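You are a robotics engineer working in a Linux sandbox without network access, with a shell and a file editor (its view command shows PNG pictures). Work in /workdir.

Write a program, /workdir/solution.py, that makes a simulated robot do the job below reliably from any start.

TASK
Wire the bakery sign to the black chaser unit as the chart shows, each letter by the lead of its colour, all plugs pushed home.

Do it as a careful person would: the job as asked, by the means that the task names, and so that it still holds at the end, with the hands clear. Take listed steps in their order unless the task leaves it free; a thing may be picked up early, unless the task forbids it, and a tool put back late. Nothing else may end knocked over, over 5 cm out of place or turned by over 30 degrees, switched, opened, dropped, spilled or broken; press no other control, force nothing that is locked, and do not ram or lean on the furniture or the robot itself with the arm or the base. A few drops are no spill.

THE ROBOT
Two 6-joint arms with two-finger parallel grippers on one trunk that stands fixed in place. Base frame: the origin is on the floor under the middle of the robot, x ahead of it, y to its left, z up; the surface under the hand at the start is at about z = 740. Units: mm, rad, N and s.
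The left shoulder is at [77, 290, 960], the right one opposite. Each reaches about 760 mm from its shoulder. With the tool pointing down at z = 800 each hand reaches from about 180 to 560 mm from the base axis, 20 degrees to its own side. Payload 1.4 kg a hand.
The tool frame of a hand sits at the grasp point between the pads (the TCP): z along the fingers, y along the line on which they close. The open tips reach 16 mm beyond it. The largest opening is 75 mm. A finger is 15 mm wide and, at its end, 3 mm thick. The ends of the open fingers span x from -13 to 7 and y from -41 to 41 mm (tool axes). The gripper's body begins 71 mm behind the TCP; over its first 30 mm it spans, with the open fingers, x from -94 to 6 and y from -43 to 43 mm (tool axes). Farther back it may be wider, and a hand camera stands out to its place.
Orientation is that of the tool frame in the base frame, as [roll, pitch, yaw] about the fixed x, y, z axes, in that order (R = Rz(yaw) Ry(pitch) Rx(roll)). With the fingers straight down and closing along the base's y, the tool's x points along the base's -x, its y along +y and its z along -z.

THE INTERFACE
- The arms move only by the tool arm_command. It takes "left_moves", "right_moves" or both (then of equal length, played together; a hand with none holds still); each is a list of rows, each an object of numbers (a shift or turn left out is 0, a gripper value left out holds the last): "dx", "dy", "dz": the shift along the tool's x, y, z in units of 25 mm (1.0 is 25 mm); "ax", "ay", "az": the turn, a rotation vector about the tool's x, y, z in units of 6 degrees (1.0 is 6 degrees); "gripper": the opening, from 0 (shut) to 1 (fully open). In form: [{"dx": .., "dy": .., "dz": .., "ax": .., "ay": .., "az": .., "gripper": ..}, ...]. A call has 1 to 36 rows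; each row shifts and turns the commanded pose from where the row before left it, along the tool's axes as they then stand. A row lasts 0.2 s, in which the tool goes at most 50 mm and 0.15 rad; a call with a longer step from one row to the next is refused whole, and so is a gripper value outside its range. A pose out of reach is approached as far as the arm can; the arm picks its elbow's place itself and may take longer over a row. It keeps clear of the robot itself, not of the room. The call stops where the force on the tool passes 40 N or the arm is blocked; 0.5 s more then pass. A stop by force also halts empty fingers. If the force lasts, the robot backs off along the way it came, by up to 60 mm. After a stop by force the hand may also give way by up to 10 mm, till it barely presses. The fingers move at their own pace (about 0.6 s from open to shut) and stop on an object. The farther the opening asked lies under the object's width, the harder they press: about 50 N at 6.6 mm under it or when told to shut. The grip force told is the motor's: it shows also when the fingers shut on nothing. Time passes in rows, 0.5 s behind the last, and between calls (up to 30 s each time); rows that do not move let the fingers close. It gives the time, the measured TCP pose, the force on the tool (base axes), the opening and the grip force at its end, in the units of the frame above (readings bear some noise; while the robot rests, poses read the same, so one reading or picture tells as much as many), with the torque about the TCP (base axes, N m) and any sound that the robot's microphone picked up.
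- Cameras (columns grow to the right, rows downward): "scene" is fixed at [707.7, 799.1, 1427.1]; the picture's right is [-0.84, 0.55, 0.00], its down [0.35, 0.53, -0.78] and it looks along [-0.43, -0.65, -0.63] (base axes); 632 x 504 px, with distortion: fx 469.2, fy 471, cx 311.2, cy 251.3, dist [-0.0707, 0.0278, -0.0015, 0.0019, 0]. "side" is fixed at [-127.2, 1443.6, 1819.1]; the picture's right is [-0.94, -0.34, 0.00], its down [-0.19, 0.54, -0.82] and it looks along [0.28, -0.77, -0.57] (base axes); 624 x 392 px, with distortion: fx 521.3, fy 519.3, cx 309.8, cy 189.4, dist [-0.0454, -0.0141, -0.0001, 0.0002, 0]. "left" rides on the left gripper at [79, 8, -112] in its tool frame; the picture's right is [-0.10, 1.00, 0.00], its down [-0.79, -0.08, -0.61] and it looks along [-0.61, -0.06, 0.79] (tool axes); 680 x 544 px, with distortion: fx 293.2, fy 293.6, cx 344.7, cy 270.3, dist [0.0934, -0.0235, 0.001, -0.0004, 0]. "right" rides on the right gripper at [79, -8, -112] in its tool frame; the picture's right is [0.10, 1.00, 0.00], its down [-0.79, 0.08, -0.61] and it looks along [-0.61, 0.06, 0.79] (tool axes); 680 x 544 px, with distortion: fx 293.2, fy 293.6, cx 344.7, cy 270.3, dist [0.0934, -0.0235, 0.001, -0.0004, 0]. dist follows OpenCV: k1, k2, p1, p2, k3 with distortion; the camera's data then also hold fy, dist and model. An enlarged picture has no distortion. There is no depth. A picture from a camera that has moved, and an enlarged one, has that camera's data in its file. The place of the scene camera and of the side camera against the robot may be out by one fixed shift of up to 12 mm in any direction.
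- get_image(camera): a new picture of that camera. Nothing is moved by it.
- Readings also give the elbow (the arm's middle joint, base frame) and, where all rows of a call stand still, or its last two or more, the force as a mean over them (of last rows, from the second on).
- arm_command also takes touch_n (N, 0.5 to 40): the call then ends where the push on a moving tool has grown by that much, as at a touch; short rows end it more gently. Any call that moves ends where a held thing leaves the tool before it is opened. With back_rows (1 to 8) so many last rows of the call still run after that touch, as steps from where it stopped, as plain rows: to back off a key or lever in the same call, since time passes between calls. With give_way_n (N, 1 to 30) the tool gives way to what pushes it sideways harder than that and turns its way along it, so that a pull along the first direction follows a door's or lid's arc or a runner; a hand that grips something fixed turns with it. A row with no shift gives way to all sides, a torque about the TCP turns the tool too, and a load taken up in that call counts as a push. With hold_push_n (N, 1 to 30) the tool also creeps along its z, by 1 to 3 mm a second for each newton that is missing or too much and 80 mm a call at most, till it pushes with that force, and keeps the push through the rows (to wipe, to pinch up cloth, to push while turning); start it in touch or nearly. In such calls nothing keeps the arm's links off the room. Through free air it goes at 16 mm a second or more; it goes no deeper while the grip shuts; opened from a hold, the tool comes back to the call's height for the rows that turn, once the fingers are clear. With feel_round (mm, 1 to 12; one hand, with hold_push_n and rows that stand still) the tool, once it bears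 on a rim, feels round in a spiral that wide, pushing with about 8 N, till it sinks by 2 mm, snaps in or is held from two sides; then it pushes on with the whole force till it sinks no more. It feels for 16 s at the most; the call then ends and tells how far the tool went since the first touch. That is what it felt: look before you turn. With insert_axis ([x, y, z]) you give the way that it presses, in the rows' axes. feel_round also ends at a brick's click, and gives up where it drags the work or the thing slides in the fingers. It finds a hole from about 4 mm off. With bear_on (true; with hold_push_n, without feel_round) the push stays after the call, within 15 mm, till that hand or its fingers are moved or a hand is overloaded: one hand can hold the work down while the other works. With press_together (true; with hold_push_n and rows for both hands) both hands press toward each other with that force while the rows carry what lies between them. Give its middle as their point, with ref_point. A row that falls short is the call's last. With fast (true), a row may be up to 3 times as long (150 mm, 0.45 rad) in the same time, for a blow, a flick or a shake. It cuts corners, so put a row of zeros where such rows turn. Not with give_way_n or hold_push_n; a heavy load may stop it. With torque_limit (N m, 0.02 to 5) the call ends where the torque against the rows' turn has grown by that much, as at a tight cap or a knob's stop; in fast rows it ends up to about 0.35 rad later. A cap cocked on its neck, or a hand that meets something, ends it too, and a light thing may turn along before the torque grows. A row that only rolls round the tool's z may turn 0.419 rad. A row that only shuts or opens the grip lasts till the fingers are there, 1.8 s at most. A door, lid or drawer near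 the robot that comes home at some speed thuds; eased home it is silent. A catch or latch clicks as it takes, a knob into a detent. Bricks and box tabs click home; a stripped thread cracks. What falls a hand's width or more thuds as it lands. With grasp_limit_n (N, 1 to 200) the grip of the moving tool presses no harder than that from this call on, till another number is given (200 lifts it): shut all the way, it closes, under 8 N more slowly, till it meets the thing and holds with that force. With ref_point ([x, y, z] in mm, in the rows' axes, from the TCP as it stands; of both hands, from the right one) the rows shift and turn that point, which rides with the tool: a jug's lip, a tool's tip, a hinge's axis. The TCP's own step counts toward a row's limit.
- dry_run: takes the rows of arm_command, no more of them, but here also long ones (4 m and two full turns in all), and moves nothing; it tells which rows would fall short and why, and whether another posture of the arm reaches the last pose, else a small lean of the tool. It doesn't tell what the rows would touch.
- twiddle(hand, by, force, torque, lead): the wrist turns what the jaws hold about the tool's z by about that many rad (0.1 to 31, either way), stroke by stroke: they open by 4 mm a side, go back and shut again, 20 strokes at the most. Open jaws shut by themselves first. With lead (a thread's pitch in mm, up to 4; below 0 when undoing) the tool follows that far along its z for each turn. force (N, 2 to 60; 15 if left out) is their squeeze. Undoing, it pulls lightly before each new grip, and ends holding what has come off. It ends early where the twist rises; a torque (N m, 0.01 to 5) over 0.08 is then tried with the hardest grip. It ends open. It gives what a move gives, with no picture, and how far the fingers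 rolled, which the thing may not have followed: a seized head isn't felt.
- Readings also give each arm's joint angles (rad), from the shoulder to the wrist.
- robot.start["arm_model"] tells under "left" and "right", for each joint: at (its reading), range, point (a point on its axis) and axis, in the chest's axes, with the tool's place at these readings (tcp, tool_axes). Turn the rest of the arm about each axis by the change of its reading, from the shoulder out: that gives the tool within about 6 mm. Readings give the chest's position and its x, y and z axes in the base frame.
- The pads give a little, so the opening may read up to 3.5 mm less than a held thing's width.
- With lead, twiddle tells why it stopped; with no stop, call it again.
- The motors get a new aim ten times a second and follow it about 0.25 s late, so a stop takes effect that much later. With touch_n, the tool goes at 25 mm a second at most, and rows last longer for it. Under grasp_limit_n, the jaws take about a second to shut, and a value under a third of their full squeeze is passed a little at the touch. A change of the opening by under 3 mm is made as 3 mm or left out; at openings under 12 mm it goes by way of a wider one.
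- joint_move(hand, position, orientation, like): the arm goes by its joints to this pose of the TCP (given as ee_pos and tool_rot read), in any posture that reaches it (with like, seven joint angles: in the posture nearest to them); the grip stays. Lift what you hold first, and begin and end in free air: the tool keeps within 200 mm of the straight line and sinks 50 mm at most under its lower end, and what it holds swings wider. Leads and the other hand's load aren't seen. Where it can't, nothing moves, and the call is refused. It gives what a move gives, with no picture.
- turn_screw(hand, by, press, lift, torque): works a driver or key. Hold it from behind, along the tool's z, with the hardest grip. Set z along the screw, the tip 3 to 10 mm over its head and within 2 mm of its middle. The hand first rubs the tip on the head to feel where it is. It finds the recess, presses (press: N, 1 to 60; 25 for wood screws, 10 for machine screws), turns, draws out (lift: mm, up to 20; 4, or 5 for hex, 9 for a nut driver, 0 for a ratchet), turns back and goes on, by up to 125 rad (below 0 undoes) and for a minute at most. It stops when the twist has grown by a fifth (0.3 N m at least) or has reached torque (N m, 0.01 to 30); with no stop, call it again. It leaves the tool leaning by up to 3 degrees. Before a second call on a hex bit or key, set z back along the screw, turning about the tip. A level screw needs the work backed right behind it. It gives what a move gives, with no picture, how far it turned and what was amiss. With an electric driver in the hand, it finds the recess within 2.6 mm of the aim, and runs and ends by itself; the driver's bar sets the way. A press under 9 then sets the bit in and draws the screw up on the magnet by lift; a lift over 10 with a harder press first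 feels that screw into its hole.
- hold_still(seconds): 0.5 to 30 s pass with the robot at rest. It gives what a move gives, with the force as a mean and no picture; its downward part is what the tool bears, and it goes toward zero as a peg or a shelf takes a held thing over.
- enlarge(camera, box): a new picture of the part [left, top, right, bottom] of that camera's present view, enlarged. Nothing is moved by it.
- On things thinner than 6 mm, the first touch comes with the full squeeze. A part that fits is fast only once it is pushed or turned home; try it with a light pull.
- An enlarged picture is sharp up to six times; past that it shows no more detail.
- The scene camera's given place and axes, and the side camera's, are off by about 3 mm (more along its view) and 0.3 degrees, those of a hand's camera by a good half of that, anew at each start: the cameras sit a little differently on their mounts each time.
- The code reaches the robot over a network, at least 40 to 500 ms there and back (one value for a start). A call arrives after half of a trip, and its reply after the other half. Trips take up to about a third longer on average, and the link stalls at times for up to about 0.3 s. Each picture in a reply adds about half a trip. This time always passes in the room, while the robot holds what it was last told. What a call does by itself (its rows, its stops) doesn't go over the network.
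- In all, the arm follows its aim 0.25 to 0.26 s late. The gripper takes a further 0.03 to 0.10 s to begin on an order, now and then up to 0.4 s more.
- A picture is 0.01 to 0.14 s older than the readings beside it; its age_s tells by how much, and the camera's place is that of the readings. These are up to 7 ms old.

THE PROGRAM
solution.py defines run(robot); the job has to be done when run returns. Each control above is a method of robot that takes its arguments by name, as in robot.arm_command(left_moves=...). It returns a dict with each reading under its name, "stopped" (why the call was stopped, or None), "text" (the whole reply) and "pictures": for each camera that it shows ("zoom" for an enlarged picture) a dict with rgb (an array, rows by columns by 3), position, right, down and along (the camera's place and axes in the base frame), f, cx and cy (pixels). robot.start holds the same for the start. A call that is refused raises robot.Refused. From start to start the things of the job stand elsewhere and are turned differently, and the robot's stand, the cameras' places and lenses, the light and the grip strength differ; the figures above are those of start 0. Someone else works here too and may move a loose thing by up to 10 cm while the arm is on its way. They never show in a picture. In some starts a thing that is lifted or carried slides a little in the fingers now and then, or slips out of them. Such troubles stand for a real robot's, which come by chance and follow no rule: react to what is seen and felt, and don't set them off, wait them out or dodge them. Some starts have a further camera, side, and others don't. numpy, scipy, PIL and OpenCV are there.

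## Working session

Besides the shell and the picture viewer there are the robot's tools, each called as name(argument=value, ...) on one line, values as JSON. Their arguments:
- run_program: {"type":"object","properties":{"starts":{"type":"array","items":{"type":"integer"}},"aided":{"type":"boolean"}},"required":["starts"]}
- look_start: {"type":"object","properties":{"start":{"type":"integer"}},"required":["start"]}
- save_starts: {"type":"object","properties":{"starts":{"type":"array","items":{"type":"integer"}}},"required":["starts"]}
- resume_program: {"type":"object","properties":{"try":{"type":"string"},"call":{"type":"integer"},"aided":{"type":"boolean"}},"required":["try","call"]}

Start 0 reads:
time: 0.0
left_ee_pos: [310.6, 128.3, 967.2]
left_tool_rot: [3.14, 0.009, 3.142]
left_ft_force: [0.2, 0.5, -0.1]
left_moment: [-0.03, 0.0, -0.02]
left_grip_width: 74.9
left_grasp_force: 0.1
left_joint angles: [0.531, 0.257, 0.0, 1.583, 1.293, 1.576, 0.531]
left_elbow: [135.0, 256.1, 1214.9]
right_ee_pos: [296.3, -154.1, 966.6]
right_tool_rot: [3.133, 0.0, 3.14]
right_ft_force: [0.0, 0.2, 0.0]
right_moment: [0.01, -0.02, -0.01]
right_grip_width: 74.9
right_grasp_force: 0.1
right_joint angles: [0.476, 0.164, 0.0, 1.7, 1.274, 1.564, 0.478]
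right_elbow: [116.2, -271.1, 1220.0]
chest position: [-0.0, -0.0, 960.1]
chest axes: [[1.0, -0.0002, 0.0], [0.0002, 1.0, 0.0], [0.0, 0.0, 1.0]]
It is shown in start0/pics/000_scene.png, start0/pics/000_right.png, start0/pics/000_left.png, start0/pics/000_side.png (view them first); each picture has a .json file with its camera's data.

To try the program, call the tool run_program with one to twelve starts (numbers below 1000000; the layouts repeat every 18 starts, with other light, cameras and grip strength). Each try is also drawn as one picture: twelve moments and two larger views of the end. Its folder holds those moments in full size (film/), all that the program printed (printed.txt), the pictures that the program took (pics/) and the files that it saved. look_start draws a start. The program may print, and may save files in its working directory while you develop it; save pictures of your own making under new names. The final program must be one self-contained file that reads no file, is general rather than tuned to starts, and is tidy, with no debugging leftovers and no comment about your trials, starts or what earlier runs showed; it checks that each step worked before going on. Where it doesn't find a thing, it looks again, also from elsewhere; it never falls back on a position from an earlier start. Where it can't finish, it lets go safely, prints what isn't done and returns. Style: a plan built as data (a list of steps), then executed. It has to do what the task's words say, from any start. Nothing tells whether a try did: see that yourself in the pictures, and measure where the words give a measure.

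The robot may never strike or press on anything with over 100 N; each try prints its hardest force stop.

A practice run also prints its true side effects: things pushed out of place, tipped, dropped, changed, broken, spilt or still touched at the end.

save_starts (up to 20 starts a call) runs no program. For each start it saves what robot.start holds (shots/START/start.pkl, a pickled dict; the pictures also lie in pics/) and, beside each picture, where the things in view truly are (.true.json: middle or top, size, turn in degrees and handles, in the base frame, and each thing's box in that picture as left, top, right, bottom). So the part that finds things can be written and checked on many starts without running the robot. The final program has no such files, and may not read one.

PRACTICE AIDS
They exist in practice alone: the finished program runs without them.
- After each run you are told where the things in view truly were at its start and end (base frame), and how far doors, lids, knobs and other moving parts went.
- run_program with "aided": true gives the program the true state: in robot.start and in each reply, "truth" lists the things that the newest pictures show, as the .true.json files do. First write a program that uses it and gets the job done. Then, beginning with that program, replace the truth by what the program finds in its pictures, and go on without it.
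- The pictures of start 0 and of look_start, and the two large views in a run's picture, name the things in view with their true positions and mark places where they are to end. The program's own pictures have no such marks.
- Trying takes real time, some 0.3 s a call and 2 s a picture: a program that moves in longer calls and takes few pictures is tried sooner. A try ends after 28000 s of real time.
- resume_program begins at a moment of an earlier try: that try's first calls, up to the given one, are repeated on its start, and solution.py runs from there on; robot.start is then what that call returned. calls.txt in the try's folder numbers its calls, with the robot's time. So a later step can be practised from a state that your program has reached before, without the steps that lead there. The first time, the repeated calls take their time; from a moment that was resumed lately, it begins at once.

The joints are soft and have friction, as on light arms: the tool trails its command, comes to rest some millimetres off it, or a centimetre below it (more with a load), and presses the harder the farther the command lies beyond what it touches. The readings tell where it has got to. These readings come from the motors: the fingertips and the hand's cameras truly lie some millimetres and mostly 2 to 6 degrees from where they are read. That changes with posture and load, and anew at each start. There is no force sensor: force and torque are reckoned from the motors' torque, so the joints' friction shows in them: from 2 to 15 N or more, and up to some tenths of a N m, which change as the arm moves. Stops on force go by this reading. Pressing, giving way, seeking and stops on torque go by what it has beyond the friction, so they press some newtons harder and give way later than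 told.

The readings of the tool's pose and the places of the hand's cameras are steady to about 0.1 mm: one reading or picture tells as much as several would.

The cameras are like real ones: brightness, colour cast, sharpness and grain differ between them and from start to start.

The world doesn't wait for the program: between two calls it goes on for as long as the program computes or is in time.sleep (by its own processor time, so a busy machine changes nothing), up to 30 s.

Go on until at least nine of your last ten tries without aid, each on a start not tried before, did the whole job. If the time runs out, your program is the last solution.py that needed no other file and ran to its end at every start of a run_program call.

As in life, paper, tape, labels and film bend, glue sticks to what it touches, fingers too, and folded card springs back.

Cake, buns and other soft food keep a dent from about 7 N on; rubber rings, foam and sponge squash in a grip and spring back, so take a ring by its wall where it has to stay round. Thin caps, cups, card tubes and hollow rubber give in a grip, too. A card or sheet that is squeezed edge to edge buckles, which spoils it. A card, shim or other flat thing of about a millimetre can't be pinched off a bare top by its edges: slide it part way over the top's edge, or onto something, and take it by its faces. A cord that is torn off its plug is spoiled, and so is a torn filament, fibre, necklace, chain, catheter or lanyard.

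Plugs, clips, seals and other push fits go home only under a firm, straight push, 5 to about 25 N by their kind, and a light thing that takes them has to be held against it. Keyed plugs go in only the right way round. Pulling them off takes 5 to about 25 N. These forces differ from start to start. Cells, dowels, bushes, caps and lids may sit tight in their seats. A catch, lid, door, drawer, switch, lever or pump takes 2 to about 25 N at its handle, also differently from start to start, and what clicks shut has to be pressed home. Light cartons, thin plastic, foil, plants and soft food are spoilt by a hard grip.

```bash
cd /workdir && ls -laR . | head -50 && cat start0/pics/*.json && nproc && free -g && python3 -c "import cv2, numpy, scipy; print(cv2.__version__, numpy.__version__, scipy.__version__)"
```

```text
.:
total 16
drwxr-xr-x  4 agent agent 4096 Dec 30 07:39 .
drwxr-xr-x 22 root  root  4096 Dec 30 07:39 ..
drwxr-xr-x  2 agent agent 4096 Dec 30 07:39 pics
drwxr-xr-x  3 agent agent 4096 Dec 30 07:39 start0

./pics:
total 8
drwxr-xr-x 2 agent agent 4096 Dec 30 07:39 .
drwxr-xr-x 4 agent agent 4096 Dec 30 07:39 ..

./start0:
total 12
drwxr-xr-x 3 agent agent 4096 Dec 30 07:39 .
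drwxr-xr-x 4 agent agent 4096 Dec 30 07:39 ..
drwxr-xr-x 2 agent agent 4096 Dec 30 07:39 pics

./start0/pics:
total 1768
drwxr-xr-x 2 agent agent   4096 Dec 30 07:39 .
drwxr-xr-x 3 agent agent   4096 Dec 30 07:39 ..
-rw-r--r-- 1 agent agent    275 Jan  1  1970 000_left.json
-rw-r--r-- 1 agent agent 488420 Jan  1  1970 000_left.png
-rw-r--r-- 1 agent agent    274 Jan  1  1970 000_right.json
-rw-r--r-- 1 agent agent 475838 Jan  1  1970 000_right.png
-rw-r--r-- 1 agent agent    274 Jan  1  1970 000_scene.json
-rw-r--r-- 1 agent agent 464913 Jan  1  1970 000_scene.png
-rw-r--r-- 1 agent agent    279 Jan  1  1970 000_side.json
-rw-r--r-- 1 agent agent 345955 Jan  1  1970 000_side.png
{"position": [229.9, 135.5, 1078.2], "right": [0.0981, 0.9952, 0.0016], "down": [0.7802, -0.0778, 0.6207], "along": [0.6177, -0.0596, -0.7841], "f": 293.2, "cx": 344.7, "cy": 270.3, "fy": 293.6, "dist": [0.0934, -0.0235, 0.001, -0.0004, 0], "model": "radial", "age_s": 0.078}{"position": [218.1, -162.8, 1078.4], "right": [-0.0963, 0.9953, 0.0072], "down": [0.786, 0.0716, 0.6141], "along": [0.6107, 0.0648, -0.7892], "f": 293.2, "cx": 344.7, "cy": 270.3, "fy": 293.6, "dist": [0.0934, -0.0235, 0.001, -0.0004, 0], "model": "radial", "age_s": 0.073}{"position": [707.7, 799.1, 1427.1], "right": [-0.8364, 0.5481, 0.0], "down": [0.3457, 0.5276, -0.7759], "along": [-0.4253, -0.649, -0.6308], "f": 469.2, "cx": 311.2, "cy": 251.3, "fy": 471.0, "dist": [-0.0707, 0.0278, -0.0015, 0.0019, 0], "model": "radial", "age_s": 0.084}{"position": [-127.2, 1443.6, 1819.1], "right": [-0.9405, -0.3397, 0.0], "down": [-0.1942, 0.5377, -0.8205], "along": [0.2787, -0.7717, -0.5717], "f": 521.3, "cx": 309.8, "cy": 189.4, "fy": 519.3, "dist": [-0.0454, -0.0141, -0.0001, 0.0002, 0], "model": "radial", "age_s": 0.077}2
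               total        used        free      shared  buff/cache   available
Mem:               3           0           3           0           0           3
Swap:              0           0           0
4.12.0 2.3.5 1.16.1
```

View /workdir/start0/pics/000_scene.png

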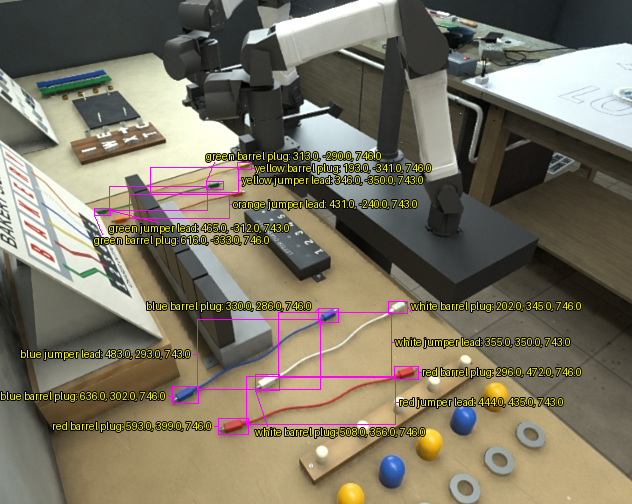

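View /workdir/start0/pics/000_right.png

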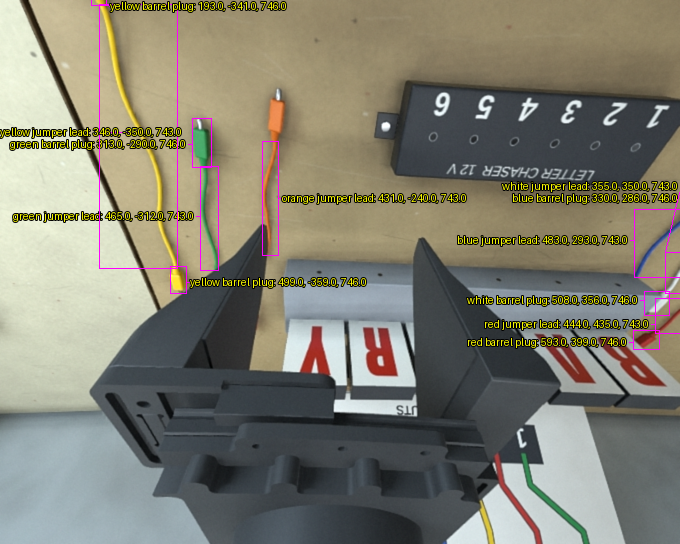

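View /workdir/start0/pics/000_left.png

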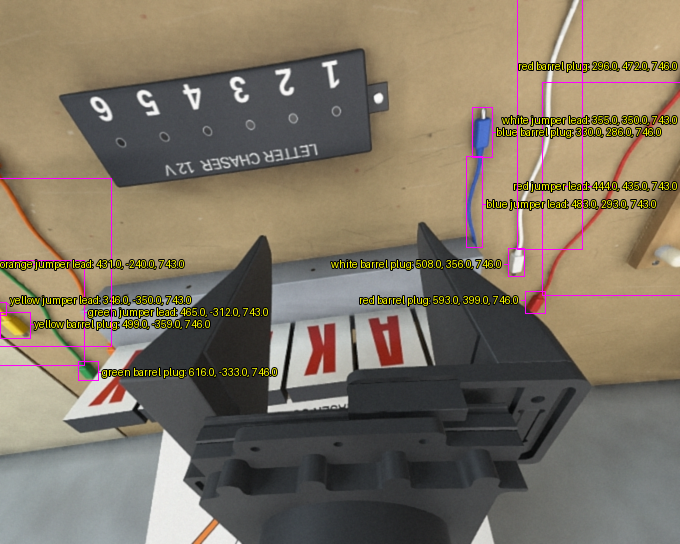

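View /workdir/start0/pics/000_side.png

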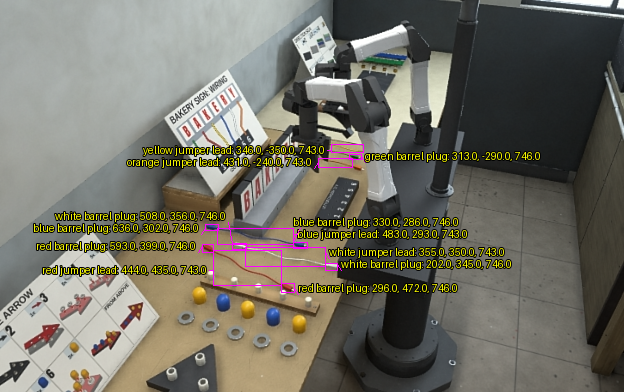

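save_starts(starts=[0,1,2,3,4,5,6,7,8,9,10,11,12,13,14,15,16,17])

```text
shots/0: start.pkl, pics/000_scene.true.json, pics/000_right.true.json, pics/000_left.true.json, pics/000_side.true.json
shots/1: start.pkl, pics/000_scene.true.json, pics/000_right.true.json, pics/000_left.true.json, pics/000_side.true.json
shots/2: start.pkl, pics/000_scene.true.json, pics/000_right.true.json, pics/000_left.true.json, pics/000_side.true.json
shots/3: start.pkl, pics/000_scene.true.json, pics/000_right.true.json, pics/000_left.true.json, pics/000_side.true.json
shots/4: start.pkl, pics/000_scene.true.json, pics/000_right.true.json, pics/000_left.true.json, pics/000_side.true.json
shots/5: start.pkl, pics/000_scene.true.json, pics/000_right.true.json, pics/000_left.true.json, pics/000_side.true.json
shots/6: start.pkl, pics/000_scene.true.json, pics/000_right.true.json, pics/000_left.true.json, pics/000_side.true.json
shots/7: start.pkl, pics/000_scene.true.json, pics/000_right.true.json, pics/000_left.true.json, pics/000_side.true.json
shots/8: start.pkl, pics/000_scene.true.json, pics/000_right.true.json, pics/000_left.true.json, pics/000_side.true.json
shots/9: start.pkl, pics/000_scene.true.json, pics/000_right.true.json, pics/000_left.true.json, pics/000_side.true.json
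shots/10: start.pkl, pics/000_scene.true.json, pics/000_right.true.json, pics/000_left.true.json, pics/000_side.true.json
shots/11: start.pkl, pics/000_scene.true.json, pics/000_right.true.json, pics/000_left.true.json, pics/000_side.true.json
shots/12: start.pkl, pics/000_scene.true.json, pics/000_right.true.json, pics/000_left.true.json, pics/000_side.true.json
shots/13: start.pkl, pics/000_scene.true.json, pics/000_right.true.json, pics/000_left.true.json, pics/000_side.true.json
shots/14: start.pkl, pics/000_scene.true.json, pics/000_right.true.json, pics/000_left.true.json, pics/000_side.true.json
shots/15: start.pkl, pics/000_scene.true.json, pics/000_right.true.json, pics/000_left.true.json, pics/000_side.true.json
shots/16: start.pkl, pics/000_scene.true.json, pics/000_right.true.json, pics/000_left.true.json, pics/000_side.true.json
shots/17: start.pkl, pics/000_scene.true.json, pics/000_right.true.json, pics/000_left.true.json, pics/000_side.true.json
```

```bash
cd /workdir && ls -la shots/0 shots/0/pics && cat shots/0/pics/000_scene.true.json && echo && cat shots/0/pics/000_left.true.json && python3 -c "
import pickle,pprint
s=pickle.load(open('shots/0/start.pkl','rb'))
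for k,v in s.items():
    if k=='pictures':
        for c,p in v.items(): print(c,{a:(b if a!='rgb' else b.shape) for a,b in p.items()})
    else: print(k, repr(v))
"
```

```text
shots/0:
total 3836
drwxr-xr-x  3 agent agent    4096 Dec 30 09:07 .
drwxr-xr-x 20 agent agent    4096 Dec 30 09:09 ..
drwxr-xr-x  2 agent agent    4096 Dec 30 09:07 pics
-rw-r--r--  1 agent agent 3914371 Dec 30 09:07 start.pkl

shots/0/pics:
total 1760
drwxr-xr-x 2 agent agent   4096 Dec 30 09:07 .
drwxr-xr-x 3 agent agent   4096 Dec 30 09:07 ..
-rw-r--r-- 1 agent agent    275 Jan  1  1970 000_left.json
-rw-r--r-- 1 agent agent 488770 Jan  1  1970 000_left.png
-rw-r--r-- 1 agent agent   2967 Jan  1  1970 000_left.true.json
-rw-r--r-- 1 agent agent    274 Jan  1  1970 000_right.json
-rw-r--r-- 1 agent agent 472166 Jan  1  1970 000_right.png
-rw-r--r-- 1 agent agent   2975 Jan  1  1970 000_right.true.json
-rw-r--r-- 1 agent agent    274 Jan  1  1970 000_scene.json
-rw-r--r-- 1 agent agent 450596 Jan  1  1970 000_scene.png
-rw-r--r-- 1 agent agent   3067 Jan  1  1970 000_scene.true.json
-rw-r--r-- 1 agent agent    279 Jan  1  1970 000_side.json
-rw-r--r-- 1 agent agent 337834 Jan  1  1970 000_side.png
-rw-r--r-- 1 agent agent   2981 Jan  1  1970 000_side.true.json
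{"time_s": 0.0, "things": [{"name": "green jumper lead", "centre": [465.0, -312.0, 743.0], "corners": [[595.0, -330.0, 746.0], [334.0, -293.0, 746.0], [334.0, -293.0, 746.0], [595.0, -330.0, 746.0]], "top_z": 746.0, "box": [109, 186, 207, 210]}, {"name": "green barrel plug", "centre": [313.0, -290.0, 746.0], "size": [13.0, 13.0, 46.0], "yaw": -98.0, "tilt": 90, "foot_top_z": [740.0, 753.0], "box": [206, 181, 223, 189]}, {"name": "green barrel plug", "centre": [616.0, -333.0, 746.0], "size": [13.0, 13.0, 46.0], "yaw": -98.0, "tilt": 90, "foot_top_z": [740.0, 753.0], "box": [94, 208, 110, 215]}, {"name": "red jumper lead", "centre": [444.0, 435.0, 743.0], "corners": [[573.0, 404.0, 746.0], [316.0, 467.0, 746.0], [316.0, 467.0, 746.0], [573.0, 404.0, 746.0]], "top_z": 746.0, "box": [246, 376, 395, 424]}, {"name": "red barrel plug", "centre": [296.0, 472.0, 746.0], "size": [13.0, 13.0, 46.0], "yaw": -104.0, "tilt": 90, "foot_top_z": [740.0, 753.0], "box": [394, 366, 418, 379]}, {"name": "red barrel plug", "centre": [593.0, 399.0, 746.0], "size": [13.0, 13.0, 46.0], "yaw": -104.0, "tilt": 90, "foot_top_z": [740.0, 753.0], "box": [218, 418, 248, 434]}, {"name": "yellow jumper lead", "centre": [346.0, -350.0, 743.0], "corners": [[478.0, -357.0, 746.0], [215.0, -342.0, 746.0], [215.0, -342.0, 746.0], [478.0, -357.0, 746.0]], "top_z": 746.0, "box": [150, 167, 238, 192]}, {"name": "yellow barrel plug", "centre": [193.0, -341.0, 746.0], "size": [13.0, 13.0, 46.0], "yaw": -93.0, "tilt": 90, "foot_top_z": [740.0, 753.0], "box": [237, 162, 251, 169]}, {"name": "yellow barrel plug", "centre": [499.0, -359.0, 746.0], "size": [13.0, 13.0, 46.0], "yaw": -93.0, "tilt": 90, "foot_top_z": [740.0, 753.0]}, {"name": "blue jumper lead", "centre": [483.0, 293.0, 743.0], "corners": [[615.0, 301.0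, 746.0], [615.0, 301.0, 746.0], [351.0, 287.0, 746.0], [351.0, 287.0, 746.0]], "top_z": 746.0, "box": [197, 319, 320, 389]}, {"name": "blue barrel plug", "centre": [330.0, 286.0, 746.0], "size": [13.0, 13.0, 46.0], "yaw": -87.0, "tilt": 90, "foot_top_z": [740.0, 753.0], "box": [318, 308, 338, 322]}, {"name": "blue barrel plug", "centre": [636.0, 302.0, 746.0], "size": [13.0, 13.0, 46.0], "yaw": -87.0, "tilt": 90, "foot_top_z": [740.0, 753.0], "box": [172, 386, 198, 403]}, {"name": "white jumper lead", "centre": [355.0, 350.0, 743.0], "corners": [[487.0, 355.0, 746.0], [487.0, 355.0, 746.0], [223.0, 346.0, 746.0], [223.0, 346.0, 746.0]], "top_z": 746.0, "box": [278, 312, 391, 377]}, {"name": "white barrel plug", "centre": [202.0, 345.0, 746.0], "size": [13.0, 13.0, 46.0], "yaw": -88.0, "tilt": 90, "foot_top_z": [740.0, 753.0], "box": [388, 301, 407, 313]}, {"name": "white barrel plug", "centre": [508.0, 356.0, 746.0], "size": [13.0, 13.0, 46.0], "yaw": -88.0, "tilt": 90, "foot_top_z": [740.0, 753.0], "box": [255, 374, 279, 390]}, {"name": "orange jumper lead", "centre": [431.0, -240.0, 743.0], "corners": [[561.0, -262.0, 746.0], [301.0, -216.0, 746.0], [301.0, -216.0, 746.0], [561.0, -262.0, 746.0]], "top_z": 746.0, "box": [129, 194, 229, 218]}]}
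{"time_s": 0.0, "things": [{"name": "green jumper lead", "centre": [465.0, -312.0, 743.0], "corners": [[595.0, -330.0, 746.0], [334.0, -293.0, 746.0], [334.0, -293.0, 746.0], [595.0, -330.0, 746.0]], "top_z": 746.0, "box": [-6, 260, 84, 365]}, {"name": "green barrel plug", "centre": [313.0, -290.0, 746.0], "size": [13.0, 13.0, 46.0], "yaw": -98.0, "tilt": 90, "foot_top_z": [740.0, 753.0]}, {"name": "green barrel plug", "centre": [616.0, -333.0, 746.0], "size": [13.0, 13.0, 46.0], "yaw": -98.0, "tilt": 90, "foot_top_z": [740.0, 753.0], "box": [78, 361, 98, 380]}, {"name": "red jumper lead", "centre": [444.0, 435.0, 743.0], "corners": [[573.0, 404.0, 746.0], [316.0, 467.0, 746.0], [316.0, 467.0, 746.0], [573.0, 404.0, 746.0]], "top_z": 746.0, "box": [542, 82, 689, 295]}, {"name": "red barrel plug", "centre": [296.0, 472.0, 746.0], "size": [13.0, 13.0, 46.0], "yaw": -104.0, "tilt": 90, "foot_top_z": [740.0, 753.0], "box": [682, 47, 697, 83]}, {"name": "red barrel plug", "centre": [593.0, 399.0, 746.0], "size": [13.0, 13.0, 46.0], "yaw": -104.0, "tilt": 90, "foot_top_z": [740.0, 753.0], "box": [525, 291, 545, 313]}, {"name": "yellow jumper lead", "centre": [346.0, -350.0, 743.0], "corners": [[478.0, -357.0, 746.0], [215.0, -342.0, 746.0], [215.0, -342.0, 746.0], [478.0, -357.0, 746.0]], "top_z": 746.0, "box": [-6, 302, 6, 315]}, {"name": "yellow barrel plug", "centre": [193.0, -341.0, 746.0], "size": [13.0, 13.0, 46.0], "yaw": -93.0, "tilt": 90, "foot_top_z": [740.0, 753.0]}, {"name": "yellow barrel plug", "centre": [499.0, -359.0, 746.0], "size": [13.0, 13.0, 46.0], "yaw": -93.0, "tilt": 90, "foot_top_z": [740.0, 753.0], "box": [0, 312, 30, 338]}, {"name": "blue jumper lead", "centre": [483.0, 293.0, 743.0], "corners": [[615.0, 301.0, 746.0], [615.0, 301.0, 746.0], [351.0,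 287.0, 746.0], [351.0, 287.0, 746.0]], "top_z": 746.0, "box": [466, 156, 482, 247]}, {"name": "blue barrel plug", "centre": [330.0, 286.0, 746.0], "size": [13.0, 13.0, 46.0], "yaw": -87.0, "tilt": 90, "foot_top_z": [740.0, 753.0], "box": [472, 107, 492, 157]}, {"name": "blue barrel plug", "centre": [636.0, 302.0, 746.0], "size": [13.0, 13.0, 46.0], "yaw": -87.0, "tilt": 90, "foot_top_z": [740.0, 753.0]}, {"name": "white jumper lead", "centre": [355.0, 350.0, 743.0], "corners": [[487.0, 355.0, 746.0], [487.0, 355.0, 746.0], [223.0, 346.0, 746.0], [223.0, 346.0, 746.0]], "top_z": 746.0, "box": [517, -10, 582, 249]}, {"name": "white barrel plug", "centre": [202.0, 345.0, 746.0], "size": [13.0, 13.0, 46.0], "yaw": -88.0, "tilt": 90, "foot_top_z": [740.0, 753.0]}, {"name": "white barrel plug", "centre": [508.0, 356.0, 746.0], "size": [13.0, 13.0, 46.0], "yaw": -88.0, "tilt": 90, "foot_top_z": [740.0, 753.0], "box": [508, 248, 524, 276]}, {"name": "orange jumper lead", "centre": [431.0, -240.0, 743.0], "corners": [[561.0, -262.0, 746.0], [301.0, -216.0, 746.0], [301.0, -216.0, 746.0], [561.0, -262.0, 746.0]], "top_z": 746.0, "box": [-3, 178, 111, 346]}]}stopped None
text 'time: 0.0\nleft_ee_pos: [310.6, 128.3, 967.2]\nleft_tool_rot: [3.14, 0.009, 3.142]\nleft_ft_force: [0.2, 0.5, -0.1]\nleft_moment: [-0.03, 0.0, -0.02]\nleft_grip_width: 74.9\nleft_grasp_force: 0.1\nleft_joint angles: [0.531, 0.257, 0.0, 1.583, 1.293, 1.576, 0.531]\nleft_elbow: [135.0, 256.1, 1214.9]\nright_ee_pos: [296.3, -154.1, 966.6]\nright_tool_rot: [3.133, 0.0, 3.14]\nright_ft_force: [0.0, 0.2, 0.0]\nright_moment: [0.01, -0.02, -0.01]\nright_grip_width: 74.9\nright_grasp_force: 0.1\nright_joint angles: [0.476, 0.164, 0.0, 1.7, 1.274, 1.564, 0.478]\nright_elbow: [116.2, -271.1, 1220.0]\nchest position: [-0.0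, -0.0, 960.1]\nchest axes: [[1.0, -0.0002, 0.0], [0.0002, 1.0, 0.0], [0.0, 0.0, 1.0]]'
time 0.0
left_ee_pos [310.6, 128.3, 967.2]
left_tool_rot [3.14, 0.009, 3.142]
left_ft_force [0.2, 0.5, -0.1]
left_moment [-0.03, 0.0, -0.02]
left_grip_width 74.9
left_grasp_force 0.1
left_joint angles [0.531, 0.257, 0.0, 1.583, 1.293, 1.576, 0.531]
left_elbow [135.0, 256.1, 1214.9]
right_ee_pos [296.3, -154.1, 966.6]
right_tool_rot [3.133, 0.0, 3.14]
right_ft_force [0.0, 0.2, 0.0]
right_moment [0.01, -0.02, -0.01]
right_grip_width 74.9
right_grasp_force 0.1
right_joint angles [0.476, 0.164, 0.0, 1.7, 1.274, 1.564, 0.478]
right_elbow [116.2, -271.1, 1220.0]
chest position [-0.0, -0.0, 960.1]
chest axes [[1.0, -0.0002, 0.0], [0.0002, 1.0, 0.0], [0.0, 0.0, 1.0]]
scene {'position': array([ 707.7,  799.1, 1427.1]), 'right': array([-0.8364,  0.5481,  0.    ]), 'down': array([ 0.3457,  0.5276, -0.7759]), 'along': array([-0.4253, -0.649 , -0.6308]), 'f': 469.2, 'cx': 311.2, 'cy': 251.3, 'fy': 471.0, 'dist': array([-0.0707,  0.0278, -0.0015,  0.0019,  0.    ]), 'model': 'radial', 'age_s': 0.084, 'rgb': (504, 632, 3)}
right {'position': array([ 218.1, -162.8, 1078.4]), 'right': array([-0.0963,  0.9953,  0.0072]), 'down': array([0.786 , 0.0716, 0.6141]), 'along': array([ 0.6107,  0.0648, -0.7892]), 'f': 293.2, 'cx': 344.7, 'cy': 270.3, 'fy': 293.6, 'dist': array([ 0.0934, -0.0235,  0.001 , -0.0004,  0.    ]), 'model': 'radial', 'age_s': 0.073, 'rgb': (544, 680, 3)}
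left {'position': array([ 229.9,  135.5, 1078.2]), 'right': array([0.0981, 0.9952, 0.0016]), 'down': array([ 0.7802, -0.0778,  0.6207]), 'along': array([ 0.6177, -0.0596, -0.7841]), 'f': 293.2, 'cx': 344.7, 'cy': 270.3, 'fy': 293.6, 'dist': array([ 0.0934, -0.0235,  0.001 , -0.0004,  0.    ]), 'model': 'radial', 'age_s': 0.078, 'rgb': (544, 680, 3)}
side {'position': array([-127.2, 1443.6, 1819.1]), 'right': array([-0.9405, -0.3397,  0.    ]), 'down': array([-0.1942,  0.5377, -0.8205]), 'along': array([ 0.2787, -0.7717, -0.5717]), 'f': 521.3, 'cx': 309.8, 'cy': 189.4, 'fy': 519.3, 'dist': array([-0.0454, -0.0141, -0.0001,  0.0002,  0.    ]), 'model': 'radial', 'age_s': 0.077, 'rgb': (392, 624, 3)}
arm_model {'left': {'at': [0.53041, 0.25656, 0.0, 1.58354, 1.29399, 1.57638, 0.53006], 'range': [[-2.58309, 3.01942], [-1.53589, 2.05949], [0.0, 0.0], [0.03491, 3.05433], [-1.53589, 1.53589], [0.03491, 3.10669], [-2.05949, 2.05949]], 'point': [[60.0, 300.0, -40.9], [77.2, 289.9, 0.0], [77.2, 289.9, 0.0], [135.0, 256.0, 255.4], [352.5, 128.4, 248.0], [387.1, 108.2, 174.3], [353.4, 128.2, 138.7]], 'axis': [[0.0, 0.0, -1.0], [0.5059, 0.8626, 0.0], [0.0, 0.0, 0.0], [0.5059, 0.8626, 0.0], [0.5059, 0.8626, 0.0], [0.8626, -0.5059, 0.0075], [-0.0094, -0.001, 1.0]], 'slides': [False, False, False, False, False, False, False], 'tcp': [310.6, 128.3, 7.3], 'tool_axes': [[-1.0, 0.0004, -0.0094], [0.0004, 1.0, 0.001], [0.0094, 0.001, -1.0]]}, 'right': {'at': [0.47665, 0.16441, 0.0, 1.6996, 1.27357, 1.56382, 0.47735], 'range': [[-2.58309, 3.01942], [-1.53589, 2.05949], [0.0, 0.0], [0.03491, 3.05433], [-1.53589, 1.53589], [0.03491, 3.10669], [-2.05949, 2.05949]], 'point': [[60.0, -300.0, -40.9], [77.8, -290.8, 0.0], [77.8, -290.8, 0.0], [116.2, -271.0, 260.4], [340.0, -155.4, 247.1], [375.3, -137.2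, 173.2], [340.3, -155.0, 137.8]], 'axis': [[0.0, 0.0, 1.0], [-0.4588, 0.8885, 0.0], [0.0, 0.0, 0.0], [-0.4588, 0.8885, 0.0], [-0.4588, 0.8885, 0.0], [-0.8885, -0.4588, -0.004], [0.0003, 0.0081, -1.0]], 'slides': [False, False, False, False, False, False, False], 'tcp': [296.3, -153.9, 6.8], 'tool_axes': [[-1.0, 0.0007, -0.0003], [0.0007, 1.0, 0.0081], [0.0003, 0.0081, -1.0]]}}
```

```bash
cd /workdir && mkdir -p v && cat > montage.py <<'EOF'
import sys, cv2, numpy as np
def montage(files, out, cols=3, w=None, labels=None):
    ims=[cv2.imread(f) if isinstance(f,str) else f for f in files]
    ims=[i if i is not None else np.zeros((100,100,3),np.uint8) for i in ims]
    if w: ims=[cv2.resize(i,(w,int(i.shape[0]*w/i.shape[1])),interpolation=cv2.INTER_AREA if w<i.shape[1] else cv2.INTER_CUBIC) for i in ims]
    H=max(i.shape[0] for i in ims); W=max(i.shape[1] for i in ims)
    rows=(len(ims)+cols-1)//cols
    M=np.zeros((rows*H,cols*W,3),np.uint8)
    for k,i in enumerate(ims):
        r,c=divmod(k,cols); M[r*H:r*H+i.shape[0],c*W:c*W+i.shape[1]]=i
        lab=labels[k] if labels else (files[k][-40:] if isinstance(files[k],str) else str(k))
        cv2.putText(M,lab,(c*W+4,r*H+14),0,0.45,(0,255,255),1)
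    cv2.imwrite(out,M)
if __name__=='__main__':
    montage(sys.argv[4:],sys.argv[1],int(sys.argv[2]),int(sys.argv[3]) or None)
EOF
python3 montage.py v/a.png 3 0 shots/{0,1,2,3,4,5}/pics/000_scene.png
python3 montage.py v/b.png 3 0 shots/{6,7,8,9,10,11}/pics/000_scene.png
python3 montage.py v/c.png 3 0 shots/{12,13,14,15,16,17}/pics/000_scene.png
```

```text
(no output)
```

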